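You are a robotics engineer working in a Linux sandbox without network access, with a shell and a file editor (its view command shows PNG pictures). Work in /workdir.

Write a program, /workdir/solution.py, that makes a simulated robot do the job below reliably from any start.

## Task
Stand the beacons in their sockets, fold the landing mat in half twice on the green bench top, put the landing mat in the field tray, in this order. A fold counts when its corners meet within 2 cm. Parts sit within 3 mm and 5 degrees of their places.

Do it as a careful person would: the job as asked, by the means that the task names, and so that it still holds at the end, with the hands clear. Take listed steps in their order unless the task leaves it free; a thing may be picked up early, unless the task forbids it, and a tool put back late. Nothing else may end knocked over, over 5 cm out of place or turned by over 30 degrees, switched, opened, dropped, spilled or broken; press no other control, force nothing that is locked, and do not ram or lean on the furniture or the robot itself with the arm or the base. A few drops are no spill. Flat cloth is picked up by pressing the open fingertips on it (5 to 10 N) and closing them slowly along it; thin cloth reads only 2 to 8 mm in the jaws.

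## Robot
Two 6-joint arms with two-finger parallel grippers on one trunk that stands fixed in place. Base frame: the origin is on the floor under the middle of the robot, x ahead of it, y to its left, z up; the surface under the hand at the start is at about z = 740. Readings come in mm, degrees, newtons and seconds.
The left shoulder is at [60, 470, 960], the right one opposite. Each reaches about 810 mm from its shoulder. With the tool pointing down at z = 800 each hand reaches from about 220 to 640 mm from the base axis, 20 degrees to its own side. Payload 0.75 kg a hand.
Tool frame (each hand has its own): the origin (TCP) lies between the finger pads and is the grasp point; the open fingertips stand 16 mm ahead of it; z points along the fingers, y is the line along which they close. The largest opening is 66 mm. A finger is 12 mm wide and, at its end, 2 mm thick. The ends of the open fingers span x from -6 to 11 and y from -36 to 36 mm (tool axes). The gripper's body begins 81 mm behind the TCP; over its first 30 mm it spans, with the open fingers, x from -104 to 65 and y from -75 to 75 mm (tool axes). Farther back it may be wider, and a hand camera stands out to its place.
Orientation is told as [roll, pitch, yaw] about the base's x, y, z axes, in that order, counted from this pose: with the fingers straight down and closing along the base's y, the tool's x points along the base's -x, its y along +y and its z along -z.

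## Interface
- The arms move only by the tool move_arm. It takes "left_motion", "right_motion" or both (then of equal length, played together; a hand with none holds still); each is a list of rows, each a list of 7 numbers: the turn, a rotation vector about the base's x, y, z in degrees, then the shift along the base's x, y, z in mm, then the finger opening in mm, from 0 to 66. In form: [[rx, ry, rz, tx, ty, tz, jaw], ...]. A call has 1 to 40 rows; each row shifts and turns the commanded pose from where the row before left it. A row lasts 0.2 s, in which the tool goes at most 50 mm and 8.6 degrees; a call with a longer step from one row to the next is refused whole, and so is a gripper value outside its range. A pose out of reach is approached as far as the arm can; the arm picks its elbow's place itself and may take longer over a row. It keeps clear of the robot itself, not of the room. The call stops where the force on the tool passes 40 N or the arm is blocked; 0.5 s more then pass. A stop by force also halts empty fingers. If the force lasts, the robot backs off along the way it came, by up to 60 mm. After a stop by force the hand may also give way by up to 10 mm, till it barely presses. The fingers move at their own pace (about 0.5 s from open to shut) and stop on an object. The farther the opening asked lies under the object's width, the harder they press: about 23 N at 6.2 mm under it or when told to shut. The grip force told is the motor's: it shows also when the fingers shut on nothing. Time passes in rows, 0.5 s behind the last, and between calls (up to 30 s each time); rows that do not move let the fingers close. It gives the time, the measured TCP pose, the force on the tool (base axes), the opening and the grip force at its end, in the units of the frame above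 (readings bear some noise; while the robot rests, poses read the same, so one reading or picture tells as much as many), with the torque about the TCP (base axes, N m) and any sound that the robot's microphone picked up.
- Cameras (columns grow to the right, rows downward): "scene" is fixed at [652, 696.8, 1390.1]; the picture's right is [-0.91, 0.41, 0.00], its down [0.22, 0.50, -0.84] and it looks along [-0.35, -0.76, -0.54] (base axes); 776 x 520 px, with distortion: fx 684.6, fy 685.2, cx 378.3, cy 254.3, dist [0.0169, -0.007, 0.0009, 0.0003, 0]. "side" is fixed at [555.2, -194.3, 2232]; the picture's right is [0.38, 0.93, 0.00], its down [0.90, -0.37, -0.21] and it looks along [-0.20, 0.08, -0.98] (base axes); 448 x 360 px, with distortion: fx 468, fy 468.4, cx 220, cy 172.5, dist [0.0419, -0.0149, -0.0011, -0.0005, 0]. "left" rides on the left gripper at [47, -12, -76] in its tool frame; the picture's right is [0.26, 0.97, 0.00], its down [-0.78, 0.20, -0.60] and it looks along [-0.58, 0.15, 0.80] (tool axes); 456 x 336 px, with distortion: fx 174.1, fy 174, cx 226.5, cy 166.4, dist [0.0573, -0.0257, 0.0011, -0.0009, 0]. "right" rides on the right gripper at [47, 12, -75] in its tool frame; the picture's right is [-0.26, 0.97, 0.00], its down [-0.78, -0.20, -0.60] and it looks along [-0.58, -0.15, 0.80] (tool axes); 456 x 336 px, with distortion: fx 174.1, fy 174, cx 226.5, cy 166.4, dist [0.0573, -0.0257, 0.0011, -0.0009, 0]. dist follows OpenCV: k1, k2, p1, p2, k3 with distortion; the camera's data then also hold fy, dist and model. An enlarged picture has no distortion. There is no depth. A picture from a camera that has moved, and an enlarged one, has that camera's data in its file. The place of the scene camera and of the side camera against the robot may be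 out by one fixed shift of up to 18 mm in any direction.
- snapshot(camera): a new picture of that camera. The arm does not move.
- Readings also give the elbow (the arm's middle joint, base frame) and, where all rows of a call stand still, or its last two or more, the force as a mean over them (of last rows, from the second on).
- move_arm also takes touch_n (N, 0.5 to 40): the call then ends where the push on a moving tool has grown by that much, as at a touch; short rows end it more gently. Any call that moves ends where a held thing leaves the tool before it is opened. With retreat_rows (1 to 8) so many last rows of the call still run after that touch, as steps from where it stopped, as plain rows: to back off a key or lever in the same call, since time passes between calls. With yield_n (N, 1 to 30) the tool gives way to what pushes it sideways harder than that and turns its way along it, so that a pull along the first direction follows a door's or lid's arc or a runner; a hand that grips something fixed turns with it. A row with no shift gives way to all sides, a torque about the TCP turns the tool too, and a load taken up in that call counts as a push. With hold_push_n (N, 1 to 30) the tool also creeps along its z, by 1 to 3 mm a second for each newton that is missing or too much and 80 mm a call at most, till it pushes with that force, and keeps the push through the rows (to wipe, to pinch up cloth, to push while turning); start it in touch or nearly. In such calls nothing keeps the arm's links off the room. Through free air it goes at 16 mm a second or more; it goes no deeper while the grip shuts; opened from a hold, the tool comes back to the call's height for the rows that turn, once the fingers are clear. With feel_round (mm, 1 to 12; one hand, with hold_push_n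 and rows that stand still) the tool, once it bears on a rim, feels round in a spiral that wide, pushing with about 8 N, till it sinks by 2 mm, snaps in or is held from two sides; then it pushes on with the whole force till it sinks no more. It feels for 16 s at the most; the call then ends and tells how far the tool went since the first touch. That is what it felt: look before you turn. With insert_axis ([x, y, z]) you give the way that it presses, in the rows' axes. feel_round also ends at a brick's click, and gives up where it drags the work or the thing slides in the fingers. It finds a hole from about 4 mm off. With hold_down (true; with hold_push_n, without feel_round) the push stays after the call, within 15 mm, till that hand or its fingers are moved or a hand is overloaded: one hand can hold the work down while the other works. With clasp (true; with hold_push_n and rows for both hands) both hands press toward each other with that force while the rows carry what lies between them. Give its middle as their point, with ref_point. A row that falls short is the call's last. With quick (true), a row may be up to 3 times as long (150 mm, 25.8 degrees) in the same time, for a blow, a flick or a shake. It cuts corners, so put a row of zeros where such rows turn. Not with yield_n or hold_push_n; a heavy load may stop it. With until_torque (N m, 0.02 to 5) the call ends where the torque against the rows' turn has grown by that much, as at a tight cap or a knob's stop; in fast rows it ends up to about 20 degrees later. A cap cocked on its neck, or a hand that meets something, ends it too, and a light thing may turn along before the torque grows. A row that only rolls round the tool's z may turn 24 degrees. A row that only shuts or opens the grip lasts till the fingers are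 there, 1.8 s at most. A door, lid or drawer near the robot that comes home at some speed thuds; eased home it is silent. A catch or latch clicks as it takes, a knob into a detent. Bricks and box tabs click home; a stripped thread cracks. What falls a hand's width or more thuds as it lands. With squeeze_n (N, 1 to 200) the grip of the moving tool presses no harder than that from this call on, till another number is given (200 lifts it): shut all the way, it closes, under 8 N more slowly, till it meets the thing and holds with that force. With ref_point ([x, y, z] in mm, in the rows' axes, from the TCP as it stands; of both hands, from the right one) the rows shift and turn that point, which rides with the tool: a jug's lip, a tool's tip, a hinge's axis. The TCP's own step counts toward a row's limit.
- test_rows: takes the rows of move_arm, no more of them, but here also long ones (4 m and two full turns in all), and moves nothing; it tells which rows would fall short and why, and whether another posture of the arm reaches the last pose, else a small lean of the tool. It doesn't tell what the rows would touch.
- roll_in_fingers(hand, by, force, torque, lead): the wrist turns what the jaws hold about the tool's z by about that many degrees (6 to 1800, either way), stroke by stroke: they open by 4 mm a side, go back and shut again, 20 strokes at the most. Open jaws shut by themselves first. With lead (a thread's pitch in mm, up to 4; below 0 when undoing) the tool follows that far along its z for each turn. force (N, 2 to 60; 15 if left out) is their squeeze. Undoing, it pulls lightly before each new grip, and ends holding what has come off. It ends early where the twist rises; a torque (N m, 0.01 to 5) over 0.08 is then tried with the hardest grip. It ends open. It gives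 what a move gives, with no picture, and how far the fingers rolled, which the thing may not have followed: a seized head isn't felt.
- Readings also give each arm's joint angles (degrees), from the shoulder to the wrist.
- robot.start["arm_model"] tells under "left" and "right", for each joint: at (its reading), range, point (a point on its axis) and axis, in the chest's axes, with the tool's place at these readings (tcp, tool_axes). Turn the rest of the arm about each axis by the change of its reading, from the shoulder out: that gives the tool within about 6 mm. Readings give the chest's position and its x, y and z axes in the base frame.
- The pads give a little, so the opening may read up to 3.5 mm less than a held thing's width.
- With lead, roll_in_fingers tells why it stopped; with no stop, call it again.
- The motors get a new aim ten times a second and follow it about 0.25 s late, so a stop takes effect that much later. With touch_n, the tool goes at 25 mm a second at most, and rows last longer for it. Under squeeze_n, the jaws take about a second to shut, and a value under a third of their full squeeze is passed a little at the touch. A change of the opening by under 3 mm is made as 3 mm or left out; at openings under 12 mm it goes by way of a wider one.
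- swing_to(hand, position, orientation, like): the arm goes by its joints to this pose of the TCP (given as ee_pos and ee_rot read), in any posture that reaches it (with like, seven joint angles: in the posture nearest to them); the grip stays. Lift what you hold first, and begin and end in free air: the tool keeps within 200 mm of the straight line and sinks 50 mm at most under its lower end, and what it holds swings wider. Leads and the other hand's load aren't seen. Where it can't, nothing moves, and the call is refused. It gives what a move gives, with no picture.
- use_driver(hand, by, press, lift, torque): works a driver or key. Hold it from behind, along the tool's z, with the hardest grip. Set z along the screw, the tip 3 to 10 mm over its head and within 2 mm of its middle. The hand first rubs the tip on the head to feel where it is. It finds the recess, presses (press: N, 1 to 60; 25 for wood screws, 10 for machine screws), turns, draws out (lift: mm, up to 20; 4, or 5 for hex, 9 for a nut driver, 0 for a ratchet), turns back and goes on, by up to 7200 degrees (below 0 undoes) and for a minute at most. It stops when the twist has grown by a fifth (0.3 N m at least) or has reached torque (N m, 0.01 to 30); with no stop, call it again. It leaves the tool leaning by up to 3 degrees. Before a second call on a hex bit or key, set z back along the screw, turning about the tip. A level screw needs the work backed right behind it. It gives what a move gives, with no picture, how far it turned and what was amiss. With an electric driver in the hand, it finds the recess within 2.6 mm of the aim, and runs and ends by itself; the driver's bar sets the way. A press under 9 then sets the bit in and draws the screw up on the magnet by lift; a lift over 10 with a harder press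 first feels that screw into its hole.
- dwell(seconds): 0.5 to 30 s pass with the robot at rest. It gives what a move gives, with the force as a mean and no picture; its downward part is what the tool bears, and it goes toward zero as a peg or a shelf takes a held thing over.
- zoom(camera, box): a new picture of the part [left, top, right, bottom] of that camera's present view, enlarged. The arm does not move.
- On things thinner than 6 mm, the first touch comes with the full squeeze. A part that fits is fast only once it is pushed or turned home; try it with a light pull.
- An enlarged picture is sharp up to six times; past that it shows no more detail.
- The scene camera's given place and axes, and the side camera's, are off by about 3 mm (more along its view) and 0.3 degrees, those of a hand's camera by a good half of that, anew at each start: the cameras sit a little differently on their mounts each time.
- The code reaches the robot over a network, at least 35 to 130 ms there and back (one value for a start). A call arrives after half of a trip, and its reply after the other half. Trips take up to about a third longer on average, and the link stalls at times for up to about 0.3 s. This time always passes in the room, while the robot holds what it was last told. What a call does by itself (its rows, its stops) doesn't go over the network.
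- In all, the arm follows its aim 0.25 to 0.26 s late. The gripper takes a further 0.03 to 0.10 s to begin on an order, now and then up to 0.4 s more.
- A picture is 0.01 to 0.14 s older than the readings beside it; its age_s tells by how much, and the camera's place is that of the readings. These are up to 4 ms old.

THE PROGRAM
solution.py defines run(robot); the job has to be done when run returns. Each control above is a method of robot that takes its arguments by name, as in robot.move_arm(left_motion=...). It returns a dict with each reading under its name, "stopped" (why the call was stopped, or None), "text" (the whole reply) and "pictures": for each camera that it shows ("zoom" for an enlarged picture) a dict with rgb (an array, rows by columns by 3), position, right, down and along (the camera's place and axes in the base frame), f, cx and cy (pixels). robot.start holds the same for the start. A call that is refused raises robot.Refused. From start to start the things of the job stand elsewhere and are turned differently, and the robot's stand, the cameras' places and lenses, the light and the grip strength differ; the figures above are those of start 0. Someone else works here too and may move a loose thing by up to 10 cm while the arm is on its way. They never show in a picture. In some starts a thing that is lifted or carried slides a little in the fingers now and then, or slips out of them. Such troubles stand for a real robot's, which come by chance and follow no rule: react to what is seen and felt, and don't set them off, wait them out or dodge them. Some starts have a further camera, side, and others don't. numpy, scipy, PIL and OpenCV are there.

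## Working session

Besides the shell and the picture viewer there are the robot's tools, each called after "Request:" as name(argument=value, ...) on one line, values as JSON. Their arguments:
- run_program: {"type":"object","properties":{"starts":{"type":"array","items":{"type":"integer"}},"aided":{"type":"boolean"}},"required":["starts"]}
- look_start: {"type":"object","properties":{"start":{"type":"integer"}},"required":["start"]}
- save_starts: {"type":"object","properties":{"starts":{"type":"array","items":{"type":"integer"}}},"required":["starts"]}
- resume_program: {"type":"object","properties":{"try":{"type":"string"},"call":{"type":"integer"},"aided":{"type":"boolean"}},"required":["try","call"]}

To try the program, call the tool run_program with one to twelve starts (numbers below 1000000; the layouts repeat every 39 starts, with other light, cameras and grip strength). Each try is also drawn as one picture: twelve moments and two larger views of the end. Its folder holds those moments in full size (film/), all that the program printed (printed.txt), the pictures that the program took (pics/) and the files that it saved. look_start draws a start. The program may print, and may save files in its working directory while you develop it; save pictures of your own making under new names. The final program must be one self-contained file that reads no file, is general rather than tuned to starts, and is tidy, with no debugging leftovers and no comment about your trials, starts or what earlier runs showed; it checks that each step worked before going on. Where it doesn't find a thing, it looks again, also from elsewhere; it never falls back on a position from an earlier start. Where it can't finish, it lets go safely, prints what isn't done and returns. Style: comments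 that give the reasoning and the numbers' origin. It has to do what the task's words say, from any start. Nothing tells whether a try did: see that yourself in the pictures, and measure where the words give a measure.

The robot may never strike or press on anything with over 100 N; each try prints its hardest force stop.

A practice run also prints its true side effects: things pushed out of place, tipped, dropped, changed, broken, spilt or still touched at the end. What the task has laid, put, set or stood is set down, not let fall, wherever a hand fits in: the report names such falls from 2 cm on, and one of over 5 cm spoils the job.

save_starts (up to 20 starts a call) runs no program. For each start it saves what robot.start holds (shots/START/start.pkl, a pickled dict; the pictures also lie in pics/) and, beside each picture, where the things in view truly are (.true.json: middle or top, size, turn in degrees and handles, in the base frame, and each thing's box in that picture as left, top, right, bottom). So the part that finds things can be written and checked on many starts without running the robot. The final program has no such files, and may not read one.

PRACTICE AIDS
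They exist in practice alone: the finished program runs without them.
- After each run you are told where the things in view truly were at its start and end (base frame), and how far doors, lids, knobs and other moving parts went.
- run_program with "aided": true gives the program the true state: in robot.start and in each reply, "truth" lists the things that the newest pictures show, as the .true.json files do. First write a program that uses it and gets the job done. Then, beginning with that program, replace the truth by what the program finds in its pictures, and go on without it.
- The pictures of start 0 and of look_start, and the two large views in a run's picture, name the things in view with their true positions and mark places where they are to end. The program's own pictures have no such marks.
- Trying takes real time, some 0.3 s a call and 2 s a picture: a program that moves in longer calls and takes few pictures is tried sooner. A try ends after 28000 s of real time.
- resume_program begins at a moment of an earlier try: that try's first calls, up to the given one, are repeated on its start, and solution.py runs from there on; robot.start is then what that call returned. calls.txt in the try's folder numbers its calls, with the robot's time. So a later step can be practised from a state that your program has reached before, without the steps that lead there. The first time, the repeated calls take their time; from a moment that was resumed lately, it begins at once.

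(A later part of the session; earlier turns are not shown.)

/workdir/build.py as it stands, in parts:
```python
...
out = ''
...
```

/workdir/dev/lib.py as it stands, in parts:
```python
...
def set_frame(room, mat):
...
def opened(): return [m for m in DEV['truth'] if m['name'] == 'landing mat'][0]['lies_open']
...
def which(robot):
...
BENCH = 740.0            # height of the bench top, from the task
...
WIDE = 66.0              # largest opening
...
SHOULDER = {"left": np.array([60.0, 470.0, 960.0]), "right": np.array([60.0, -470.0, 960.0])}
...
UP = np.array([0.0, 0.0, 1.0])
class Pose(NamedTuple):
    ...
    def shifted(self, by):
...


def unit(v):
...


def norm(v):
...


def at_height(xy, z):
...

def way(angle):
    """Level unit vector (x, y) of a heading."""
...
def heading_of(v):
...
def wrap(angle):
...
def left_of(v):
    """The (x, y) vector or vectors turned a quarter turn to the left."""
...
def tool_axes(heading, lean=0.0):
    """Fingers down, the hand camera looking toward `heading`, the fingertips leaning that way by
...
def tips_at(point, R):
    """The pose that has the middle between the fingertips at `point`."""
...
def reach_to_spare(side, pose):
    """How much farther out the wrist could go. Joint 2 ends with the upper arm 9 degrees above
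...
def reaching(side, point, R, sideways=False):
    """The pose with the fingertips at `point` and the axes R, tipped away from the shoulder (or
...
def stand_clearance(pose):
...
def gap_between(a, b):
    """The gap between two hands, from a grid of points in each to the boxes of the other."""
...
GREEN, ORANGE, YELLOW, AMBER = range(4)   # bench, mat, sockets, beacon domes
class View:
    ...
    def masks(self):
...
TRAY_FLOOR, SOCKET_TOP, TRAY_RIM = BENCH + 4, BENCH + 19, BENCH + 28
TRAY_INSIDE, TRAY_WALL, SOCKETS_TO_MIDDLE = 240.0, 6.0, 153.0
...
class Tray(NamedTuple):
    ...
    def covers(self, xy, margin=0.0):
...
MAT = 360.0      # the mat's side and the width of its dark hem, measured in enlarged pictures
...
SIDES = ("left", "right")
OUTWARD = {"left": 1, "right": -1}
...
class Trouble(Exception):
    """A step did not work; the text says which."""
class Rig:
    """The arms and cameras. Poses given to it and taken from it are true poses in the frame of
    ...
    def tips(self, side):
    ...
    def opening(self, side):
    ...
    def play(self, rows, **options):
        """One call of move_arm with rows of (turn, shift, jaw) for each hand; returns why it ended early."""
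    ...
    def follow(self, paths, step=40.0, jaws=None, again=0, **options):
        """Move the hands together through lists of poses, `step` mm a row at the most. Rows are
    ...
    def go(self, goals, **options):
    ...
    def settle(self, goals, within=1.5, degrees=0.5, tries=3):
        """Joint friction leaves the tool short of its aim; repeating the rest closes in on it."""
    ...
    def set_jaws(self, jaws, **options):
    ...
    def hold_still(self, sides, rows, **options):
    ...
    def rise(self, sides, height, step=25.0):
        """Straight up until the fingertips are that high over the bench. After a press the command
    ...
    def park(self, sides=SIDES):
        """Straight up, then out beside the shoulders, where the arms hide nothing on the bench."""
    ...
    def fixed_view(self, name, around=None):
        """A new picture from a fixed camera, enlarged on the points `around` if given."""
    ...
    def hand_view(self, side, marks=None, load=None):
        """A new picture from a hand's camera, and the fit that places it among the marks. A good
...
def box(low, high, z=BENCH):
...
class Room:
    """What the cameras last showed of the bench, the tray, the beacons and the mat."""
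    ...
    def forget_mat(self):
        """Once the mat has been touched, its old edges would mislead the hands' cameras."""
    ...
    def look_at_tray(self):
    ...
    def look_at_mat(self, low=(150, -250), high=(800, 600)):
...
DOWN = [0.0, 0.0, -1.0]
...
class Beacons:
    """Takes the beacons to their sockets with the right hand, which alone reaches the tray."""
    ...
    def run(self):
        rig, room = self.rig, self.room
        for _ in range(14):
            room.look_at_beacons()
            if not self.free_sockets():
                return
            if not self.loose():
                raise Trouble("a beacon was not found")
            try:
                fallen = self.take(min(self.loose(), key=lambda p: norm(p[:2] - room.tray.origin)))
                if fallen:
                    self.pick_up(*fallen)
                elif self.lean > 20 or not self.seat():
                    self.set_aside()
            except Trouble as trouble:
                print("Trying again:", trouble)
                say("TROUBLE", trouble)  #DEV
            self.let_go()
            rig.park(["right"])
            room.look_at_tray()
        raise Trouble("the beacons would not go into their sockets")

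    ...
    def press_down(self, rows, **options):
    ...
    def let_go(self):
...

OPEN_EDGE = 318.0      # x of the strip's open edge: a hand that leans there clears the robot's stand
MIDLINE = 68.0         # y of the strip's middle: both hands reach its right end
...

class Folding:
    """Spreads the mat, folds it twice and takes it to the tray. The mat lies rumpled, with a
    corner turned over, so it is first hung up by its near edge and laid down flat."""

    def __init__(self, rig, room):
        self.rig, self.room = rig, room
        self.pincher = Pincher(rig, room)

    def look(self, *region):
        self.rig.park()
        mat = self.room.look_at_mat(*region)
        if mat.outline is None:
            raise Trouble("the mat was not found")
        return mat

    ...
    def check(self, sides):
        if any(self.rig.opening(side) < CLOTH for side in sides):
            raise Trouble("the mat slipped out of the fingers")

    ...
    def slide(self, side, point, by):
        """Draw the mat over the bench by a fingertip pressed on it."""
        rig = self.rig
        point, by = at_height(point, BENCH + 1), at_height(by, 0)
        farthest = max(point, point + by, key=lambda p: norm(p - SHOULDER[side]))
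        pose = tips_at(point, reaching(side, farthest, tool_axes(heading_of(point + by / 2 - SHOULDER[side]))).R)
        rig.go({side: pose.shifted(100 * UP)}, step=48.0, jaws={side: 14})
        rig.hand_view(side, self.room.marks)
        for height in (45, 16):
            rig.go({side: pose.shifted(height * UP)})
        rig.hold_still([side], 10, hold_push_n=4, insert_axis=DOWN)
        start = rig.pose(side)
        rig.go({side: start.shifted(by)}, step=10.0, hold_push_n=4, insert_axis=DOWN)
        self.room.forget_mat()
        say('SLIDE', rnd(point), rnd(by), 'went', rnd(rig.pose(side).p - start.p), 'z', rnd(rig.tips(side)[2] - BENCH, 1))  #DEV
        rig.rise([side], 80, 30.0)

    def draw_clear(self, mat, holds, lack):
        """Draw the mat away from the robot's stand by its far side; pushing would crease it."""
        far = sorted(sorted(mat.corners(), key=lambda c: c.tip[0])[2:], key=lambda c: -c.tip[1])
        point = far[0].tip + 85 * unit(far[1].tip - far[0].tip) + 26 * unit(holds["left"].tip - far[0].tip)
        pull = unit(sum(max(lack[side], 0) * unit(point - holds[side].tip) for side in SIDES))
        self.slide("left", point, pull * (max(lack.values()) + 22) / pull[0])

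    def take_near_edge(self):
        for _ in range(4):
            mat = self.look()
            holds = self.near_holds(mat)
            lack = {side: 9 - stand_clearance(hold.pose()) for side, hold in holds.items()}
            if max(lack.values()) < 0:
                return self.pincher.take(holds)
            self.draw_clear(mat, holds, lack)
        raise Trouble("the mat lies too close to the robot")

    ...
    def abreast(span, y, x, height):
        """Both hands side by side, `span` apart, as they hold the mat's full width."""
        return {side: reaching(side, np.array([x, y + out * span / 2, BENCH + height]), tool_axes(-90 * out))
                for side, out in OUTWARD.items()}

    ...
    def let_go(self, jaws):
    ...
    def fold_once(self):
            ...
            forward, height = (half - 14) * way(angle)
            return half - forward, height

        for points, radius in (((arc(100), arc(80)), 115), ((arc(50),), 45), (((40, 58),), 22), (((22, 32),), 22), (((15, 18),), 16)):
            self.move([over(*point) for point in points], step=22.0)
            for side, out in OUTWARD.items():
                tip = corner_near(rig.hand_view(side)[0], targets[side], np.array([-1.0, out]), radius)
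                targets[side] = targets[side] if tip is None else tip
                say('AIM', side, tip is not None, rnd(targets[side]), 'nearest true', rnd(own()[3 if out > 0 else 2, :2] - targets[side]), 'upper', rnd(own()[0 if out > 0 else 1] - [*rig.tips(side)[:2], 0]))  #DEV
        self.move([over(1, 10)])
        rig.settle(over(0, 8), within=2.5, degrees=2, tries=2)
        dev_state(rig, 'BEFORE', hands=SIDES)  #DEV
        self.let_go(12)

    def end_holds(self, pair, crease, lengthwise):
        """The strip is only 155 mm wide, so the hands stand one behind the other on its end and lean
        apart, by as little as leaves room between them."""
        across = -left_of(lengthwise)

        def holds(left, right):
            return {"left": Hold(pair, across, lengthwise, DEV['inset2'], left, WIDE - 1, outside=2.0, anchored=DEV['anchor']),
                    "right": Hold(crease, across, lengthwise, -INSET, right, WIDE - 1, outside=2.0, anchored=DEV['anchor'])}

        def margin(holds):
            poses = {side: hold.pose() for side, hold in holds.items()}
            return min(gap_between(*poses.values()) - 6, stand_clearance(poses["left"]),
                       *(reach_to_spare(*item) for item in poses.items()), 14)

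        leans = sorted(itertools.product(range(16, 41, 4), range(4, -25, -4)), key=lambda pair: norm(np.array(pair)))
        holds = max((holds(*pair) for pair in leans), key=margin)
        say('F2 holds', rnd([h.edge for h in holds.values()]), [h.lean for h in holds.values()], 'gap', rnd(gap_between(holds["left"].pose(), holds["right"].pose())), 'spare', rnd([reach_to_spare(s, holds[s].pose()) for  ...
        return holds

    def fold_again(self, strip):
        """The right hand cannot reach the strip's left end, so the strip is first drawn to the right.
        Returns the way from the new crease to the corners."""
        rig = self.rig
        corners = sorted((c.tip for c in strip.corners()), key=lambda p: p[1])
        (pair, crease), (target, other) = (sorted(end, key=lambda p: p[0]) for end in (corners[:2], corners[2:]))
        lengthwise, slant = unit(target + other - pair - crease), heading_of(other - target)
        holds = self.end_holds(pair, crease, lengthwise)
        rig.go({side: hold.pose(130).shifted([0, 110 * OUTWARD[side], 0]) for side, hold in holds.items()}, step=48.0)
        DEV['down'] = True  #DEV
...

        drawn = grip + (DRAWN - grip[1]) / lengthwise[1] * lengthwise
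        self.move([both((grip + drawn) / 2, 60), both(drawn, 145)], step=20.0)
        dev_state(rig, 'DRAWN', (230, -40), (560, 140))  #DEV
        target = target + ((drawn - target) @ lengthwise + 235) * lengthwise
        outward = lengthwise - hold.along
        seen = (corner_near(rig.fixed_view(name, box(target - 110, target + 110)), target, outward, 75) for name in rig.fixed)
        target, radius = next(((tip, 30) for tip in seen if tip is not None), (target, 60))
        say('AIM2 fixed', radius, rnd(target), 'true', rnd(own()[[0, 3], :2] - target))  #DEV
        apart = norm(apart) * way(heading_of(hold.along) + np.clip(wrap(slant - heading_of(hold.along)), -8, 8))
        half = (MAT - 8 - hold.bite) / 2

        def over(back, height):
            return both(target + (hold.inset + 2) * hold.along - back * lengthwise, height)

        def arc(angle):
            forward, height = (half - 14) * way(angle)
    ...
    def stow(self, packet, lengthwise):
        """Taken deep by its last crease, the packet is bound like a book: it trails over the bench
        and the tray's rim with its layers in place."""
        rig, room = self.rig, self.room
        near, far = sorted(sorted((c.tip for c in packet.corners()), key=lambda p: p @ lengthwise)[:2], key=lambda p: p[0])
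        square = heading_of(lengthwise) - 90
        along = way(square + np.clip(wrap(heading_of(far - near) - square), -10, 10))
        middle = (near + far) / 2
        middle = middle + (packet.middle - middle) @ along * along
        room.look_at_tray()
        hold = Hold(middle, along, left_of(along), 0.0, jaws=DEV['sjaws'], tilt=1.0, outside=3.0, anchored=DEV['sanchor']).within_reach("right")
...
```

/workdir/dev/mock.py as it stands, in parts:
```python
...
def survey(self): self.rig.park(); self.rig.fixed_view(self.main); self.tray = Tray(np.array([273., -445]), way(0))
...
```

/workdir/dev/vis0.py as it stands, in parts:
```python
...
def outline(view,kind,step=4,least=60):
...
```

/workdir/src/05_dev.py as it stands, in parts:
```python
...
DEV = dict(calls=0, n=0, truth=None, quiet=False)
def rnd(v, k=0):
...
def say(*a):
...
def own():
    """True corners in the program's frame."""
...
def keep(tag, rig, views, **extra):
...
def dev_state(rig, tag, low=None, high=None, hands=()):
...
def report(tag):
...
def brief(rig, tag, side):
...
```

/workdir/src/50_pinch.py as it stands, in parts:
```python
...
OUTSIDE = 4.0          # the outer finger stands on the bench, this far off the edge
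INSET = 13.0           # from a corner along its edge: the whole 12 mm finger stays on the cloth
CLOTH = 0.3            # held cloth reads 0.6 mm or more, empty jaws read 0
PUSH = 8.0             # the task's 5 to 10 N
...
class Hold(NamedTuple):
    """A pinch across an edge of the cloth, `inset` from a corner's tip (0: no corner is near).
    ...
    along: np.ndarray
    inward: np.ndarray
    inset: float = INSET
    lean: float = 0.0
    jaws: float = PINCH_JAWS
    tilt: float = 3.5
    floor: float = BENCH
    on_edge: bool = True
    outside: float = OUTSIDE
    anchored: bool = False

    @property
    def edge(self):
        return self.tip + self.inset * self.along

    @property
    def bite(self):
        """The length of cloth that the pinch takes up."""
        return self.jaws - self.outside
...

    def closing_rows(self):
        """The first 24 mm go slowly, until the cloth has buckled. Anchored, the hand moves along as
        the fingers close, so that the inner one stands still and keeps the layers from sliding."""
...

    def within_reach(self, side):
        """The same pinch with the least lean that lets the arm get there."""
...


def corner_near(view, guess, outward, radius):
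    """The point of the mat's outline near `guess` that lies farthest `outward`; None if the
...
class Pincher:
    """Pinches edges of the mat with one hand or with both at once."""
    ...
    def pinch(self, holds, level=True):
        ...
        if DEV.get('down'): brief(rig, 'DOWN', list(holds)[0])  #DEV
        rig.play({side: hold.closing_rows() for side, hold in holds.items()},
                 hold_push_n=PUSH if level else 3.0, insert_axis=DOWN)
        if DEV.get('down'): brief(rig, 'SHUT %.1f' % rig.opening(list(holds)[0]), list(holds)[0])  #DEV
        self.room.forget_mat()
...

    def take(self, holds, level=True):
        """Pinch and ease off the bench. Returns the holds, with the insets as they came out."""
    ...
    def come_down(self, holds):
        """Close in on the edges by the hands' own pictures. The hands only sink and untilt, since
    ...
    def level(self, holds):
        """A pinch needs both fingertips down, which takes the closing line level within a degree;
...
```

View /workdir/view/b.png

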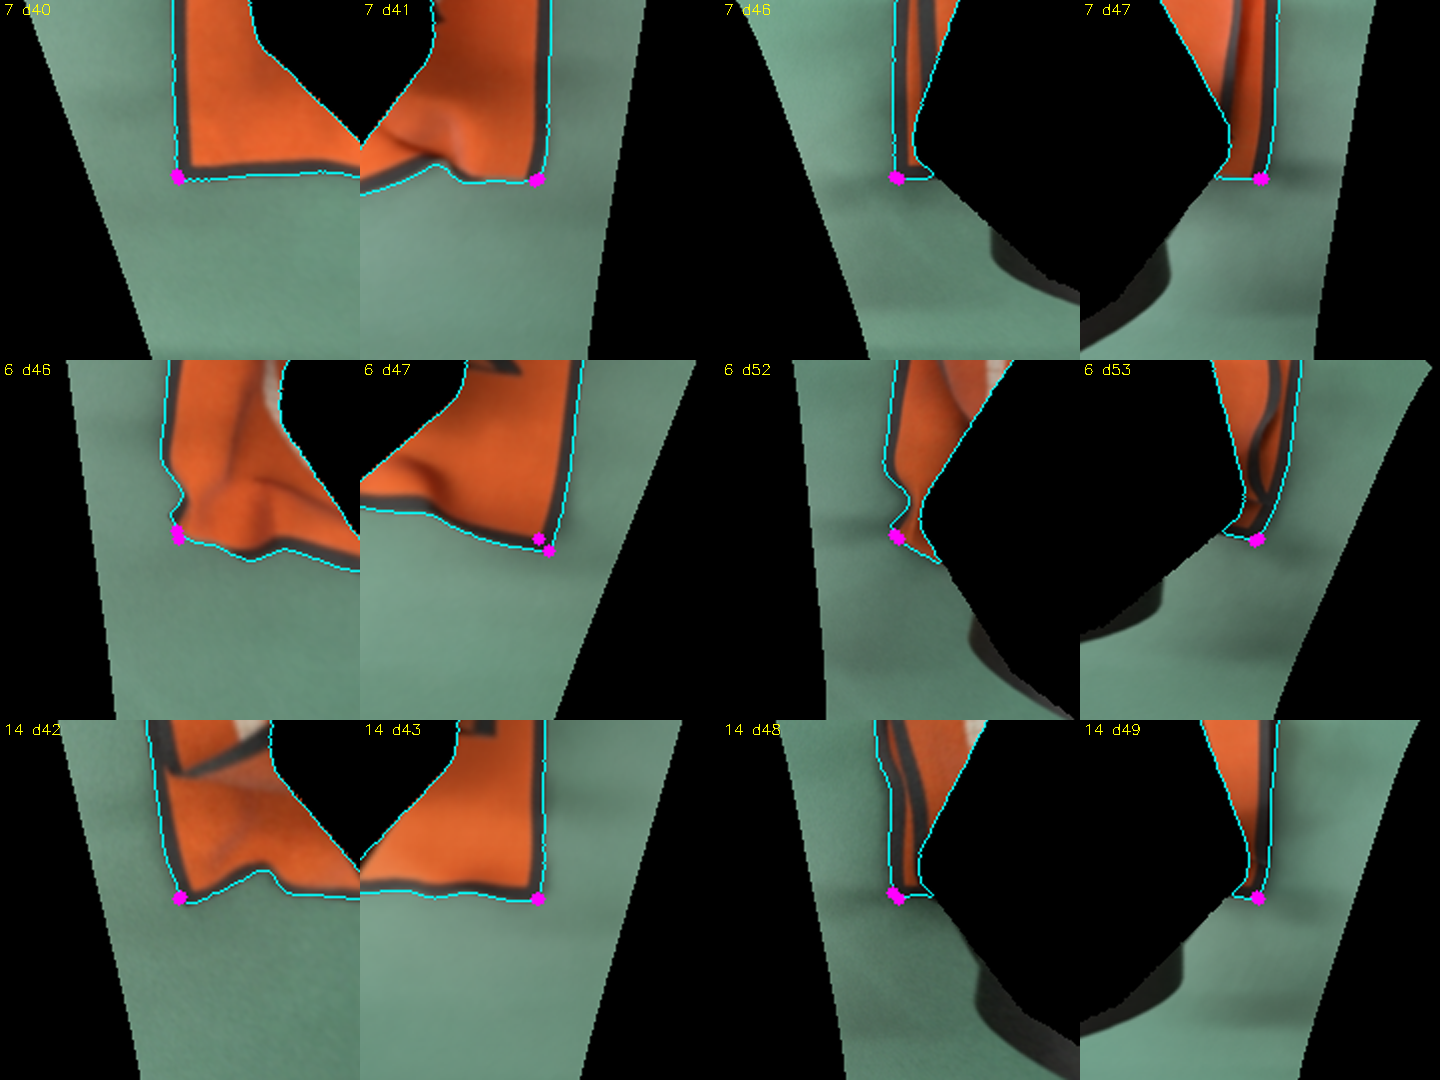

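```bash
cd /workdir && cp src/50_pinch.py dev/old_50_042.py && python3 - <<'E'
import re
p='src/50_pinch.py'; s=open(p).read()
s=s.replace("""    outside: float = OUTSIDE
    anchored: bool = False
""","""    outside: float = OUTSIDE
""")
a=s.index("    def closing_rows(self):"); b=s.index("    def within_reach")
s=s[:a]+'''    def closing_rows(self, to=0.0):
        """Cloth that is pushed together faster than it can buckle only packs up flat. So the first
        36 mm go in the gripper's smallest steps, with a pause after each."""
        slow = np.repeat(np.arange(self.jaws - 3, max(self.jaws - 37, to + 12), -3.0), 2)
        return [(np.zeros(3), np.zeros(3), jaw) for jaw in (*slow, *np.linspace(slow[-1], to, 5)[1:], to, to)]

'''+s[b:]
a=s.index("        rig.play({side: hold.closing_rows()"); b=s.index("        if DEV.get('down'): brief(rig, 'SHUT")
s=s[:a]+'''        if DEV.get('film'): film_pinch(rig, holds); self.room.forget_mat(); return holds  #DEV
        rig.play({side: hold.closing_rows() for side, hold in holds.items()},
                 hold_push_n=PUSH if level else 3.0, insert_axis=DOWN)
'''+s[b:]
open(p,'w').write(s)

p='src/05_dev.py'; s=open(p).read()
s+='''def film_pinch(rig, holds):
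    rows = {s: h.closing_rows() for s, h in holds.items()}; views = [rig.hand_view('left')[0]]
    opts = dict(hold_push_n=PUSH, hold_down=True, insert_axis=DOWN)
    if DEV['first']:
        rig.play({'right': rows['right'], 'left': [(np.zeros(3), np.zeros(3), holds['left'].jaws)] * len(rows['right'])}, **opts)
        rows['right'] = [rows['right'][-1]] * len(rows['right']); views.append(rig.hand_view('left')[0])
    for a, b in ((0, 8), (8, 16), (16, 24), (24, 40)):
        if b == 40: del opts['hold_down']
        rig.play({s: r[a:b] for s, r in rows.items()}, **opts); views.append(rig.hand_view('left')[0])
    keep('PINCH', rig, views[-5:]); brief(rig, 'SHUT %.1f' % rig.opening('left'), 'left')
'''
open(p,'w').write(s)
E
cat > src/60_fold.py <<'E'


# ---------------------------------------------------------------- steps 2 and 3: the mat

OPEN_EDGE = 318.0      # x of the strip's open edge: a hand that leans there clears the robot's stand
MIDLINE = 68.0         # y of the strip's middle: both hands reach its right end
DRAWN = -180.0         # y to which the left hand can draw that end
INNER = 7.0            # the second fold's inner layer has the shorter way round, so it starts this much short at each end


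class Folding:
    """Spreads the mat, folds it twice and takes it to the tray. The mat lies rumpled, with a
    corner turned over, so it is first hung up by its near edge and laid down flat."""

    def __init__(self, rig, room):
        self.rig, self.room = rig, room
        self.pincher = Pincher(rig, room)
        self.lengthwise = way(90)      # from the second crease to the corners

    def look(self, low=(150, -300), high=(800, 600)):
        self.rig.park()
        for region in ((low, high), ((150, -800), (900, 600))):
            mat = self.room.look_at_mat(*region)
            if mat.outline is not None:
                return mat
        raise Trouble("the mat was not found")

    def move(self, poses, **options):
        """Carry the mat through a list of poses of the hands."""
        self.rig.follow({side: [pose[side] for pose in poses] for side in poses[0]}, again=2, **options)
        self.check(poses[0])

    def check(self, sides):
        if any(self.rig.opening(side) < CLOTH for side in sides):
            raise Trouble("the mat slipped out of the fingers")

    def put_down(self):
        """Lay down whatever still hangs in the fingers. Drawn toward the robot on its way down, it
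        comes to lie stretched out behind the hand."""
        rig, tray = self.rig, self.room.tray
        holding = [side for side in SIDES if CLOTH < rig.opening(side) < 10]
        paths = {}
        for side in holding:
            x, y, z = rig.tips(side)
            ends = [(300 + z - BENCH, y, z), (300, y, BENCH + 15)] if z > BENCH + 170 else [(x, y, z), (x, y, BENCH + 15)]
            paths[side] = [reaching(side, np.array(end) + 20 * UP * tray.covers(end, 10), rig.pose(side).R) for end in ends]
        if paths:
            rig.follow(paths, step=25.0)
        rig.set_jaws(dict.fromkeys(SIDES, 22))
        rig.rise(SIDES, 90, 20.0)

    def keep_at(self, step):
        """A pinch may come up empty, and the mat may slip: lay it down and start the step anew."""
        for _ in range(2):
            try:
                return step()
            except Trouble as trouble:
                print("Trying again:", trouble)
                say('TROUBLE', trouble)  #DEV
                self.put_down()
        return step()

    # ---- spreading

    @staticmethod
    def near_holds(mat):
        corners = sorted(sorted(mat.corners(), key=lambda c: c.tip[0])[:2], key=lambda c: -c.tip[1])
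        return {side: Hold(c.tip, way(heading_of(c.inward) - 45 * OUTWARD[side]),
                           way(heading_of(c.inward) + 45 * OUTWARD[side]), jaws=FIRST_JAWS[side]).within_reach(side)
                for side, c in zip(SIDES, corners)}

    def slide(self, side, point, by):
        """Draw the mat over the bench by a fingertip pressed on it."""
        rig = self.rig
        point, by = at_height(point, BENCH + 1), at_height(by, 0)
        farthest = max(point, point + by, key=lambda p: norm(p - SHOULDER[side]))
        pose = tips_at(point, reaching(side, farthest, tool_axes(heading_of(point + by / 2 - SHOULDER[side]))).R)
        rig.go({side: pose.shifted(100 * UP)}, step=48.0, jaws={side: 14})
        rig.hand_view(side, self.room.marks)
        for height in (45, 16):
            rig.go({side: pose.shifted(height * UP)})
        rig.hold_still([side], 10, hold_push_n=4, insert_axis=DOWN)
        start = rig.pose(side)
        rig.go({side: start.shifted(by)}, step=10.0, hold_push_n=4, insert_axis=DOWN)
        self.room.forget_mat()
        say('SLIDE', rnd(point), rnd(by), 'went', rnd(rig.pose(side).p - start.p), 'z', rnd(rig.tips(side)[2] - BENCH, 1))  #DEV
        rig.rise([side], 80, 30.0)

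    def draw_clear(self, mat, holds, lack):
        """Draw the mat away from the robot's stand by its far side; pushing would crease it."""
        far = sorted(sorted(mat.corners(), key=lambda c: c.tip[0])[2:], key=lambda c: -c.tip[1])
        point = far[0].tip + 85 * unit(far[1].tip - far[0].tip) + 26 * unit(holds["left"].tip - far[0].tip)
        pull = unit(sum(max(lack[side], 0) * unit(point - holds[side].tip) for side in SIDES))
        self.slide("left", point, pull * (max(lack.values()) + 22) / max(pull[0], 0.3))

    def take_near_edge(self):
        for _ in range(4):
            mat = self.look()
            holds = self.near_holds(mat)
            if gap_between(*(hold.pose() for hold in holds.values())) < 10:
                raise Trouble("the mat's near corners lie too close together")
            lack = {side: 9 - stand_clearance(hold.pose()) for side, hold in holds.items()}
            if max(lack.values()) <= 0:
                return self.pincher.take(holds)
            self.draw_clear(mat, holds, lack)
        raise Trouble("the mat lies too close to the robot")

    @staticmethod
    def abreast(span, y, x, height):
        """Both hands side by side, `span` apart, as they hold the mat's full width."""
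        return {side: reaching(side, np.array([x, y + out * span / 2, BENCH + height]), tool_axes(-90 * out))
                for side, out in OUTWARD.items()}

    def carry(self, span, y, points, step):
        self.move([self.abreast(span, y, *point) for point in points], step=step)

    def spread(self, span):
        """Hang the mat up, far out, and draw it toward the robot so that it lands edge first and
        its own weight irons the far edge. Then hang it up near the robot, and brush that edge over
        the bench the other way, since a corner that curls forward would be tucked under."""
        rig = self.rig
        self.move([{side: rig.pose(side).shifted([30, 0, 130]) for side in SIDES}], step=30.0)
        self.move([self.abreast(span - 20, 60, 420, 290), self.abreast(span - 10, 10, 490, 365),
                   self.abreast(span, 10, 590, 355)], step=30.0)
        rig.hold_still(SIDES, 5)
        self.carry(span, 10, ((487, 275), (390, 210), (290, 125)), 25.0)
        self.move([self.abreast(span, 10, 255, 240), self.abreast(span, 0, 235, 345),
                   self.abreast(span, MIDLINE, 228, 340)], step=20.0)
        self.carry(span, MIDLINE, ((520, 268),), 25.0)
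        dev_state(rig, 'BRUSH')  #DEV
        self.carry(span, MIDLINE, ((520, 345), (300, 350), (228, 340)), 30.0)
        rig.hold_still(SIDES, 7)

    # ---- folding

    def fold_once(self):
        """The hanging mat is laid down away from the robot, half of it, and the held edge is then
        brought back onto the other one. This way round the pinches' pleats point forward and
        stay as they are when they are let go."""
        rig = self.rig
        holds = self.take_near_edge()
        span = MAT - sum(hold.inset for hold in holds.values()) - 3
        self.spread(span)
        self.carry(span, MIDLINE, ((331, 260), (428, 195), (505, 135), (OPEN_EDGE + 249, 118)), 25.0)
        dev_state(rig, 'HALF', (230, -150), (420, 280))  #DEV
        targets = {side: np.array([OPEN_EDGE, MIDLINE + out * (MAT / 2 - 5)]) for side, out in OUTWARD.items()}
        tabs = {side: hold.inset + INNER for side, hold in holds.items()}
        half = (MAT - holds["left"].bite) / 2

        def over(back, height):
            edge = targets["left"] - targets["right"]
            along, extra = unit(edge), max(0.0, norm(edge) - sum(tabs.values()) - span - 3) / 2
            points = {side: targets[side] - out * (tabs[side] + extra) * along - back * left_of(along)
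                      for side, out in OUTWARD.items()}
            return {side: reaching(side, at_height(points[side], BENCH + height), tool_axes(heading_of(-out * along)))
                    for side, out in OUTWARD.items()}

        # The lower corners creep as the fold rolls over, so they are looked at until the last moment.
        for points, radius in ((arc(half, 100, 80), 115), (arc(half, 50), 45),
                               ([(40, 58)], 22), ([(22, 32)], 22), ([(15, 18)], 16)):
            self.move([over(*point) for point in points], step=22.0)
            for side, out in OUTWARD.items():
                tip = corner_near(rig.hand_view(side)[0], targets[side], np.array([-1.0, out]), radius)
                targets[side] = targets[side] if tip is None else tip
                say('AIM', side, tip is not None, rnd(targets[side]), 'nearest true', rnd(own()[3 if out > 0 else 2, :2] - targets[side]), 'upper', rnd(own()[0 if out > 0 else 1] - [*rig.tips(side)[:2], 0]))  #DEV
        self.move([over(3, 10)])
        rig.settle(over(2, 8), within=2.5, degrees=2, tries=2)
        dev_state(rig, 'BEFORE', hands=SIDES)  #DEV
        rig.set_jaws(dict.fromkeys(SIDES, 12))
        rig.rise(SIDES, 90, 20.0)

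    @staticmethod
    def end_holds(pair, crease, lengthwise):
        """The strip is only 155 mm wide, so the hands stand one behind the other on its end and lean
        apart, by as little as leaves room between them. The widest bite takes both layers."""
        across = -left_of(lengthwise)

        def leaning(left, right):
            return {"left": Hold(pair, across, lengthwise, 24.0, left, WIDE - 1, outside=2.0),
                    "right": Hold(crease, across, lengthwise, -INSET, right, WIDE - 1, outside=2.0)}

        def margin(holds):
            poses = {side: hold.pose() for side, hold in holds.items()}
            return min(gap_between(*poses.values()) - 6, stand_clearance(poses["left"]),
                       *(reach_to_spare(*item) for item in poses.items()), 14)

        leans = sorted(itertools.product(range(16, 41, 4), range(4, -25, -4)), key=lambda pair: norm(np.array(pair)))
        holds = max((leaning(*pair) for pair in leans), key=margin)
        say('F2 holds', rnd([h.edge for h in holds.values()]), [h.lean for h in holds.values()], 'gap', rnd(gap_between(holds["left"].pose(), holds["right"].pose())), 'spare', rnd([reach_to_spare(s, holds[s].pose()) for s in SIDES]), 'stand', rnd(stand_clearance(holds['left'].pose())))  #DEV
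        if margin(holds) < -20:
            raise Trouble("the folded mat's end lies out of the hands' reach")
        return holds

    def fold_again(self):
        """The right hand cannot reach the strip's left end, so the strip is first drawn to the right."""
        rig = self.rig
        corners = sorted((c.tip for c in self.look((200, -260), (600, 340)).corners()), key=lambda p: p[1])
        (pair, crease), (target, other) = (sorted(end, key=lambda p: p[0]) for end in (corners[:2], corners[2:]))
        self.lengthwise = lengthwise = unit(target + other - pair - crease)
        slant = heading_of(other - target)
        holds = self.end_holds(pair, crease, lengthwise)
        rig.go({side: hold.pose(130).shifted([0, 110 * OUTWARD[side], 0]) for side, hold in holds.items()}, step=48.0)
        DEV['down'] = DEV['film'] = True  #DEV
        holds = self.pincher.take(holds)
        DEV['down'] = DEV['film'] = False; dev_state(rig, 'LIFT', hands=SIDES)  #DEV
        hold, grip = holds["left"], rig.tips("left")[:2]
        apart = 0.985 * (rig.tips("right")[:2] - grip)

        def both(point, height):
            return {side: reaching(side, at_height(point + apart * (side == "right"), BENCH + height),
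                                   tool_axes(heading_of(hold.along), holds[side].lean), sideways=True) for side in SIDES}

        drawn = grip + (DRAWN - grip[1]) / lengthwise[1] * lengthwise
        self.move([both((grip + drawn) / 2, 60), both(drawn, 145)], step=20.0)
        dev_state(rig, 'DRAWN', (230, -240), (560, 140), SIDES)  #DEV
        target = target + ((drawn - target) @ lengthwise + 235) * lengthwise
        outward = lengthwise - hold.along
        seen = (corner_near(rig.fixed_view(name, box(target - 110, target + 110)), target, outward, 75) for name in rig.fixed)
        target, radius = next(((tip, 30) for tip in seen if tip is not None), (target, 60))
        say('AIM2 fixed', radius, rnd(target), 'true', rnd(own()[[0, 3], :2] - target))  #DEV
        apart = norm(apart) * way(heading_of(hold.along) + np.clip(wrap(slant - heading_of(hold.along)), -8, 8))

        def over(back, height):
            return both(target + (hold.inset - 3) * hold.along - back * lengthwise, height)

        for points in (arc((MAT - 8 - hold.bite) / 2, 105, 80, 50), [(42, 58)], [(26, 32)]):
            self.move([over(*point) for point in points], step=22.0)
            tip = corner_near(rig.hand_view("left")[0], target, outward, radius)
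            target, radius = (target, radius) if tip is None else (tip, 20)
            say('AIM2', tip is not None, rnd(target), 'true', rnd(np.c_[own()[[0, 3], :2] - target, own()[[0, 3], 2]]), 'held', rnd(own()[[1, 2]] - (rig.tips('left') - [0, 0, 740])))  #DEV
        self.move([over(UNCURL + 3, 17)], step=18.0)
        rig.settle(over(UNCURL, 12), within=2.5, degrees=2, tries=2)
        self.check(SIDES)
        dev_state(rig, 'BEFORE2', hands=['left']); say('  rel B', rnd(own() - [*target, 0]), 'tips', rnd([rig.tips(s) - [*target, 740] for s in SIDES])); DEV['B'] = target  #DEV
        rig.set_jaws(dict.fromkeys(SIDES, 14))
        rig.go({side: rig.pose(side).shifted(-42 * unit(rig.pose(side).R[:, 2] * [0, 1, 1])) for side in SIDES}, step=15.0)
        rig.rise(SIDES, 90, 20.0)
        rig.go({side: rig.pose(side).shifted([0, 120 * OUTWARD[side], 40]) for side in SIDES}, step=48.0)

    def line_up(self, packet, depth, to):
        """Cloth gives most to shear, so the corners fan out sideways far more than lengthways. The
        fingers close across them, as one would point the tip of a brush."""
        rig, tray = self.rig, self.room.tray
        out = unit(self.lengthwise + left_of(self.lengthwise))
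        reach = packet.outline @ out
        sideways = packet.outline[reach > reach.max() - depth - 9] @ left_of(out)
        middle = (reach.max() - depth) * out + (sideways.min() + sideways.max()) / 2 * left_of(out)
        hold = Hold(middle, -out, left_of(out), 0.0, jaws=min(np.ptp(sideways) + 18, WIDE - 1), tilt=2.5,
                    floor=TRAY_FLOOR if tray.covers(middle) else BENCH, on_edge=False).within_reach("right")
        rel = lambda: rnd(np.c_[(own()[:, :2] - middle) @ np.array([out, left_of(out)]).T, own()[:, 2]])  #DEV
        say('LINE', depth, to, 'jaws %.0f' % hold.jaws, 'lean', hold.lean, 'uv', rel())  #DEV
        self.pincher.level(self.pincher.come_down({"right": hold}))
        dev_state(rig, 'LDOWN', hands=['right']); say('  L down', rel(), 'tips', rnd((rig.tips('right')[:2] - middle) @ np.array([out, left_of(out)]).T))  #DEV
        rig.play({"right": [(np.zeros(3), np.zeros(3), jaw) for jaw in (*np.arange(hold.jaws - 5, to + 3, -5), to, to, to, to)]},
                 hold_push_n=4, insert_axis=DOWN)
        dev_state(rig, 'LSHUT', hands=['right']); say('  L shut', rel())  #DEV
        self.room.forget_mat()
        rig.rise(["right"], hold.floor - BENCH + 6, 10.0)
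        rig.set_jaws({"right": to + 10})
        rig.rise(["right"], 80, 20.0)
        rig.hand_view('right'); say('  L up', rel())  #DEV

    # ---- into the tray

    def stow(self):
        """Taken deep by its last crease, the packet is bound like a book: it trails over the bench
        and the tray's rim with its layers in place."""
        rig, room, lengthwise = self.rig, self.room, self.lengthwise
        packet = self.look((200, -620), (600, 220))
        room.look_at_tray()
        tray = room.tray
        near, far = sorted(sorted((c.tip for c in packet.corners()), key=lambda p: p @ lengthwise)[:2], key=lambda p: p[0])
        square = heading_of(lengthwise) - 90
        along = way(square + np.clip(wrap(heading_of(far - near) - square), -10, 10))
        middle = (near + far) / 2
        middle = middle + (packet.middle - middle) @ along * along
        hold = Hold(middle, along, left_of(along), 0.0, jaws=SPINE_JAWS, tilt=1.0, outside=3.0,
                    floor=TRAY_FLOOR if tray.covers(middle) else BENCH).within_reach("right")
        DEV['down'] = True  #DEV
        self.pincher.take({"right": hold}, level=False)
        DEV['down'] = False; dev_state(rig, 'TAKEN', hands=['right']); report('S0=')  #DEV
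        grip, axes = rig.tips("right")[:2], np.array([tray.ahead, left_of(tray.ahead)])
        start, end = axes @ (grip - tray.middle), -80.0      # the packet is 140 mm long
        lane, trailer, poses = np.clip(start[0], -5, 22), grip + 110 * hold.inward, []
        for left in np.linspace(start[1], end, 24)[1:]:
            point = tray.middle + np.array([np.interp(left, (130, max(start[1], 131)), (lane, start[0])), left]) @ axes
            trailer = point + 110 * unit(trailer - point)
            height = np.interp(left, (end, 0, 160, 250), (26, 62, 66, 24))      # the arm sags by 15 mm
            poses.append({"right": reaching("right", at_height(point, BENCH + height), tool_axes(heading_of(trailer - point) - 90))})
        k = int((np.linspace(start[1], end, 24)[1:] > 200).sum())  #DEV
        if k: self.move(poses[:k], step=20.0); dev_state(rig, 'RIM'); report('S1='); poses = poses[k:]  #DEV
        self.move(poses, step=20.0)
        rig.settle({"right": poses[-1]["right"].shifted(-10 * UP)}, within=3, degrees=2)
        dev_state(rig, 'THERE'); report('S2=')  #DEV
        rig.set_jaws({"right": 22})
        rig.rise(["right"], 90, 20.0)
E
python3 - <<'E'
p='/workdir/src/60_fold.py'; s=open(p).read()
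s=s.replace('''

class Folding:''','''UNCURL = 6.0           # let go, the corners of the second fold uncurl by about this much
FIRST_JAWS = {"left": 56.0, "right": 48.0}      # the left corner lies flatter and needs more to buckle
SPINE_JAWS = 44.0      # deep enough for the inner loop of the second crease


def arc(half, *angles):
    """Points (distance to go, height) of a held edge that turns about a crease `half` away from
    its goal. 14 mm of slack keep the lower layer from being dragged."""
    return [(half - (half - 14) * way(angle)[0], (half - 14) * way(angle)[1]) for angle in angles]


class Folding:''',1)
open(p,'w').write(s)
E
cat dev/mock.py | head -80
```

```text
"""Dry run of the cloth code on an ideal robot with drawn pictures: catches typos only."""
import sys, os, pickle, numpy as np
os.makedirs('/tmp/mock', exist_ok=True); os.chdir('/tmp/mock'); os.system('rm -f *')
exec(open('/workdir/solution.py').read())
st = pickle.load(open('/workdir/shots/1/start.pkl', 'rb'))
SH = dict(flat=[(301, 219), (331, -110), (660, -80), (630, 250)], strip=[(318, 235), (318, -100), (473, -100), (473, 235)], drag=[(318, 55), (318, -180), (473, -180), (473, 55)], packet=[(318, 55), (318, -100), (473, -100), (473, 55)])
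class Fake:
    class Refused(Exception): pass
    def __init__(s):
        s.start = dict(st); s.r = {k: v for k, v in st.items() if k != 'pictures'}; s.shape = 'flat'; s.start['truth'] = s.truth(); s.tq = 0
        s.cam = {}
        for h in SIDES:
            p, R = s.pose(h); c = st['pictures'][h]
            s.cam[h] = R.T @ (np.array(c['position']) - p), np.array([c[k] for k in ('right', 'down', 'along')]) @ R
    def truth(s):
        q = SH[s.shape]; q = q if s.shape == 'flat' else [q[0], q[1], q[1], q[0]] if s.shape in ('strip', 'drag') else [q[0]] * 4
        return [dict(name='landing mat', own_corners=[[*p, 740] for p in q], top_z=750, lies_open=.5)]
    def pose(s, h): return np.array(s.r[h + '_ee_pos'], float), Rotation.from_euler('xyz', s.r[h + '_ee_rot'], degrees=True).as_matrix() @ FINGERS_DOWN
    def move_arm(s, left_motion=None, right_motion=None, **o):
        assert left_motion is None or right_motion is None or len(left_motion) == len(right_motion)
        for h, rows in zip(SIDES, (left_motion, right_motion)):
            if rows is None: continue
            assert 1 <= len(rows) <= 40; p, R = s.pose(h)
            for r in rows:
                assert norm(r[:3]) <= 8.6 and norm(r[3:6]) <= 50 and 0 <= r[6] <= 66, r
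                p = p + r[3:6]; R = turn(r[:3]) @ R
            if 'hold_push_n' in o: p[2] = 740 - 16 * R[2, 2]
            w = np.array(rows[0][:3]); s.r[h + '_torque'] = list(-0.4 * unit(w) * (R[:, 2] @ np.cross(unit(w), UP) < 0))
            s.r[h + '_ee_pos'] = list(p); s.r[h + '_ee_rot'] = list(Rotation.from_matrix(R @ FINGERS_DOWN).as_euler('xyz', degrees=True))
            s.r[h + '_opening'] = max(rows[-1][6], 1.7); s.r[h + '_finger_force'] = 16; n = len(rows)
        s.r['clock'] += 0.2 * n + 0.5
        if left_motion and right_motion and s.r['left_opening'] < 2:
            if s.shape == 'flat' and s.r['left_ee_pos'][2] > 1000: s.shape = 'strip'
        y = s.r['left_ee_pos'][1]
        if s.shape == 'strip' and s.r['left_opening'] < 2 and s.r['left_ee_pos'][1] < -150: s.shape = 'drag'
        if s.shape == 'drag' and s.r['right_opening'] > 5: s.shape = 'packet'
        return dict(s.r, stopped=None, text='')
    def dwell(s, seconds): return dict(s.r, stopped=None, text='')
    def draw(s, c):
        v = View(c); w, h = v.size; u, t = np.meshgrid(np.arange(w * 1.), np.arange(h * 1.)); P = v.on_plane(np.c_[u.ravel(), t.ravel()])[:, :2]
        q = np.array(SH[s.shape], float); d = np.min([(P - a) @ left_of(unit(b - a)) for a, b in zip(q, np.roll(q, -1, 0))], 0)
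        im = np.where((d > 8)[:, None], [230, 105, 50], np.where((d > 0)[:, None], [60, 60, 62], np.where((P[:, 1] < 530)[:, None], [90, 125, 108], [120, 110, 100])))
        return dict(c, rgb=im.reshape(h, w, 3).astype(np.uint8))
    def snapshot(s, camera):
        c = dict(st['pictures'][camera])
        if camera in SIDES:
            p, R = s.pose(camera); c['position'] = p + R @ s.cam[camera][0]; c['right'], c['down'], c['along'] = s.cam[camera][1] @ R.T
        return dict(pictures={camera: s.draw(c)}, truth=s.truth())
    def zoom(s, camera, box):
        c = dict(st['pictures'][camera]); k = c['rgb'].shape[1] / (box[2] - box[0]); c.update(f=c['f'] * k, fy=c['f'] * k, cx=(c['cx'] - box[0]) * k, cy=(c['cy'] - box[1]) * k, dist=[0] * 5)
        return dict(pictures={'zoom': s.draw(c)}, truth=s.truth())
def survey(self): self.rig.park(); self.rig.fixed_view(self.main); self.tray = Tray(np.array([273., -445]), way(0))
Room.survey = survey; Room.look_at_tray = lambda self: None; Beacons.run = lambda self: None; Beacons.check = lambda self: None
if 'STARTS' in globals():
    for n in map(int, sys.argv[1:] or [0]):
        which = lambda robot: STARTS[n]; run(Fake())
else: run(Fake())
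```

```bash
cd /workdir && cat > src/70_main.py <<'E'


# ---------------------------------------------------------------- the job

class Job:
    """The steps in their order, each followed by a look at whether it worked."""

    def __init__(self, robot):
        self.rig = Rig(robot)
        self.room = Room(self.rig)
        self.beacons, self.folding = Beacons(self.rig, self.room), Folding(self.rig, self.room)

    def stand_beacons(self):
        self.room.survey()
        if 'truth' in self.rig.robot.start: set_frame(self.room, self.room.look_at_mat())  #DEV
        self.beacons.run()

    def expect(self, least, most):
        """The mat, if the share of its full size that it covers is as expected."""
        mat = self.folding.look()
        if not least < mat.area / MAT**2 < most:
            raise Trouble("the mat covers %.2f of its full size" % (mat.area / MAT**2))
        return mat

    def fold_once(self):
        self.folding.keep_at(self.folding.fold_once)
        self.expect(0.3, 0.6)      # a half, less the pleats

    def fold_again(self):
        self.folding.keep_at(self.folding.fold_again)
        self.expect(0.1, 0.33)

    def in_tray(self):
        mat = self.folding.look((200, -750), (650, 220))
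        self.room.look_at_tray()
        tray = self.room.tray
        cloth = np.argwhere(mat.mask & mat.plan.masks[ORANGE])[:, ::-1] + mat.plan.low - tray.middle
        return (np.abs(cloth @ np.array([tray.ahead, left_of(tray.ahead)]).T) < TRAY_INSIDE / 2).all(1).mean() > 0.97

    def stow(self):
        for _ in range(2):
            self.folding.keep_at(self.folding.stow)
            if self.in_tray():
                return
        raise Trouble("the mat does not lie inside the tray")

    def give_up(self):
        if self.room.tray:
            if self.rig.opening("right") < WIDE - 12 and self.rig.readings["right_finger_force"] > 8 and self.rig.opening("right") > 20:
                self.beacons.press_down(30)
                self.beacons.let_go()
            self.folding.put_down()
        self.rig.park()


def run(robot):
    job = Job(robot)
    steps = [("standing the beacons", job.stand_beacons), ("the first fold", job.fold_once),
             ("the second fold", job.fold_again), ("putting the mat in the tray", job.stow),
             ("seeing that the beacons still stand", job.beacons.run)]
    for number, (_, step) in enumerate(steps):
        try:
            step()
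        except (Trouble, robot.Refused) as trouble:
            print("Stopped, because", trouble)
            print("Not done:", "; ".join(name for name, _ in steps[number:]))
            job.give_up()
            return
    print("Done: the beacons stand, and the folded mat lies in the tray.")
E
cat > dev/e31.py <<'E'
STARTS = [1, 17, 3, 6, 7, 20, 11, 14, 16, 19, 24, 33]
def run(robot):
    try: job(robot)
    except Trouble as t: say('GAVE UP', t); print('GAVE UP', t)
def job(robot):
    n = STARTS.index(which(robot)); DEV['quiet'] = True
    DEV['first'] = n % 2 == 1
    V = [(10, 14), (17, 6), (10, 6), (17, 14)]; a, b = V[n % 4 if n < 4 else (n + n // 4) % 4], V[(n + n // 4 + 1) % 4]
    say('VAR', 'first', DEV['first'], a, b)
    j = Job(robot); rig, room, f = j.rig, j.room, j.folding
    j.stand_beacons(); say('BEACONS done', rig.readings['clock'])
    j.fold_once(); t = own(); dev_state(rig, 'F1', (270, -140), (510, 270))
    say('FOLD1 err', rnd(t[0] - t[3]), rnd(t[1] - t[2]), 'open', opened())
    j.fold_again()
    packet = f.look((200, -260), (580, 200)); c = packet.middle; dev_state(rig, 'F2', c - 120, c + 120); report('F2='); say('  rel B', rnd(own() - [*DEV['B'], 0]))
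    if spread(own()) > 90: return
    f.line_up(packet, *a); rig.park(); dev_state(rig, 'L1', c - 120, c + 120); report('L1=')
    j.stow(); c = room.tray.middle
    dev_state(rig, 'IN', c - 140, c + 140); report('IN=')
    f.line_up(f.look(c - 150, c + 150), b[0] + 3, b[1]); rig.park(); dev_state(rig, 'L2', c - 140, c + 140); report('L2=')
    j.beacons.run()
E
./build.py dev/e31.py && sed -i 's/^Room.survey = survey;/Room.survey = survey; Job.expect = lambda s, a, b: None; Job.in_tray = lambda s: True;/' dev/mock.py && time python3 dev/mock.py 0 1 && grep -vE "^ [0-9]+ t=|TRUE|fit d|corner d|edge d" /tmp/mock/log.txt | cut -c1-200 | tail -40
```

```text
/workdir/solution.py 1853 linesTraceback (most recent call last):
  File "/workdir/dev/mock.py", line 56, in <module>
    which = lambda robot: STARTS[n]; run(Fake())
                                     ~~~^^^^^^^^
  File "<string>", line 1835, in run
  File "<string>", line 1844, in job
  File "<string>", line 1787, in fold_once
  File "<string>", line 1521, in keep_at
  File "<string>", line 1606, in fold_once
  File "<string>", line 1569, in take_near_edge
  File "<string>", line 1394, in take
  File "<string>", line 1384, in pinch
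  File "<string>", line 807, in play
  File "/workdir/dev/mock.py", line 20, in move_arm
    assert left_motion is None or right_motion is None or len(left_motion) == len(right_motion)
           ^^^^^^^^^^^^^^^^^^^^^^^^^^^^^^^^^^^^^^^^^^^^^^^^^^^^^^^^^^^^^^^^^^^^^^^^^^^^^^^^^^^^
AssertionError

real	0m1.648s
user	0m2.329s
sys	0m0.200s
```

```bash
cd /workdir && python3 - <<'E'
p='src/50_pinch.py'; s=open(p).read()
s=s.replace("    def closing_rows(self, to=0.0):","    def closing_rows(self):")
s=s.replace("""        slow = np.repeat(np.arange(self.jaws - 3, max(self.jaws - 37, to + 12), -3.0), 2)
        return [(np.zeros(3), np.zeros(3), jaw) for jaw in (*slow, *np.linspace(slow[-1], to, 5)[1:], to, to)]
""","""        slow = np.repeat(np.maximum(self.jaws - 3 * np.arange(1, 13), 14), 2)
        return [(np.zeros(3), np.zeros(3), jaw) for jaw in (*slow, *np.linspace(slow[-1], 0, 4)[1:], 0, 0, 0)]
""")
open(p,'w').write(s)
E
./build.py dev/e31.py && time python3 dev/mock.py 0 1 && grep -vE "^ [0-9]+ t=|TRUE|fit d|corner d|edge d" /tmp/mock/log.txt | cut -c1-200 | tail -32
```

```text
/workdir/solution.py 1853 lines
  rel B [[-1, 0, 0], [-1, 0, 0], [-1, 0, 0], [-1, 0, 0]]
LINE 17 6 jaws 65 lean -10 uv [[18, 0, 0], [18, 0, 0], [18, 0, 0], [18, 0, 0]]
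  LEVEL right z 0.4 off -0.8 [(1.8, 0), (1.1, 0), (0.4, 0), (-0.3, -40)]
LDOWN [[318, 54, 0], [318, 54, 0], [318, 54, 0], [318, 54, 0]] tips [[235, 625, 294], [332, 42, 0]] far 0 open 0.5
  L down [[18, 0, 0], [18, 0, 0], [18, 0, 0], [18, 0, 0]] tips [0, -1]
LSHUT [[318, 54, 0], [318, 54, 0], [318, 54, 0], [318, 54, 0]] tips [[235, 625, 294], [332, 42, 0]] far 0 open 0.5
  L shut [[18, 0, 0], [18, 0, 0], [18, 0, 0], [18, 0, 0]]
  L up [[18, 0, 0], [18, 0, 0], [18, 0, 0], [18, 0, 0]]
L1 [[318, 54, 0], [318, 54, 0], [318, 54, 0], [318, 54, 0]] tips [[235, 625, 294], [235, -625, 294]] far 0 open 0.5
L1= [[0, 0, 0], [0, 0, 0], [0, 0, 0], [0, 0, 0]] at [318, 54] spread 0 flat 0 open 0.5
mat [[471, -99], [473, 52], [320, 54], [318, -97]] area 0.19 True
  DOWN [[-77, 135, 0], [-77, 135, 0], [-77, 135, 0], [-77, 135, 0]] tips [395, -81, 0] spread 0
  SHUT 1.7 [[-77, 135, 0], [-77, 135, 0], [-77, 135, 0], [-77, 135, 0]] tips [395, -81, 0] spread 0
PINCH [('right', 1.7, 16, 0, [395, -81, 760])]
TAKEN [[318, 54, 0], [318, 54, 0], [318, 54, 0], [318, 54, 0]] tips [[235, 625, 294], [395, -81, 20]] far 0 open 0.5
S0= [[0, 0, 0], [0, 0, 0], [0, 0, 0], [0, 0, 0]] at [318, 54] spread 0 flat 0 open 0.5
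RIM [[318, 54, 0], [318, 54, 0], [318, 54, 0], [318, 54, 0]] tips [[235, 625, 294], [412, -235, 43]] far 0 open 0.5
S1= [[0, 0, 0], [0, 0, 0], [0, 0, 0], [0, 0, 0]] at [318, 54] spread 0 flat 0 open 0.5
THERE [[318, 54, 0], [318, 54, 0], [318, 54, 0], [318, 54, 0]] tips [[235, 625, 294], [421, -525, 16]] far 0 open 0.5
S2= [[0, 0, 0], [0, 0, 0], [0, 0, 0], [0, 0, 0]] at [318, 54] spread 0 flat 0 open 0.5
IN [[318, 54, 0], [318, 54, 0], [318, 54, 0], [318, 54, 0]] tips [[235, 625, 294], [421, -525, 90]] far 0 open 0.5
IN= [[0, 0, 0], [0, 0, 0], [0, 0, 0], [0, 0, 0]] at [318, 54] spread 0 flat 0 open 0.5
mat [[472, -99], [472, 52], [322, 54], [319, -96]] area 0.19 True
LINE 13 6 jaws 65 lean -15 uv [[16, 1, 0], [16, 1, 0], [16, 1, 0], [16, 1, 0]]
  LEVEL right z 1.0 off -0.8 [(1.7, 0), (1.1, 0), (0.4, 0), (-0.3, -40)]
LDOWN [[318, 54, 0], [318, 54, 0], [318, 54, 0], [318, 54, 0]] tips [[235, 625, 294], [330, 44, 0]] far 0 open 0.5
  L down [[16, 1, 0], [16, 1, 0], [16, 1, 0], [16, 1, 0]] tips [0, -1]
LSHUT [[318, 54, 0], [318, 54, 0], [318, 54, 0], [318, 54, 0]] tips [[235, 625, 294], [330, 44, 0]] far 0 open 0.5
  L shut [[16, 1, 0], [16, 1, 0], [16, 1, 0], [16, 1, 0]]
  L up [[16, 1, 0], [16, 1, 0], [16, 1, 0], [16, 1, 0]]
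L2 [[318, 54, 0], [318, 54, 0], [318, 54, 0], [318, 54, 0]] tips [[235, 625, 294], [235, -625, 294]] far 0 open 0.5
L2= [[0, 0, 0], [0, 0, 0], [0, 0, 0], [0, 0, 0]] at [318, 54] spread 0 flat 0 open 0.5
real	0m11.235s
user	0m20.212s
sys	0m0.363s
```

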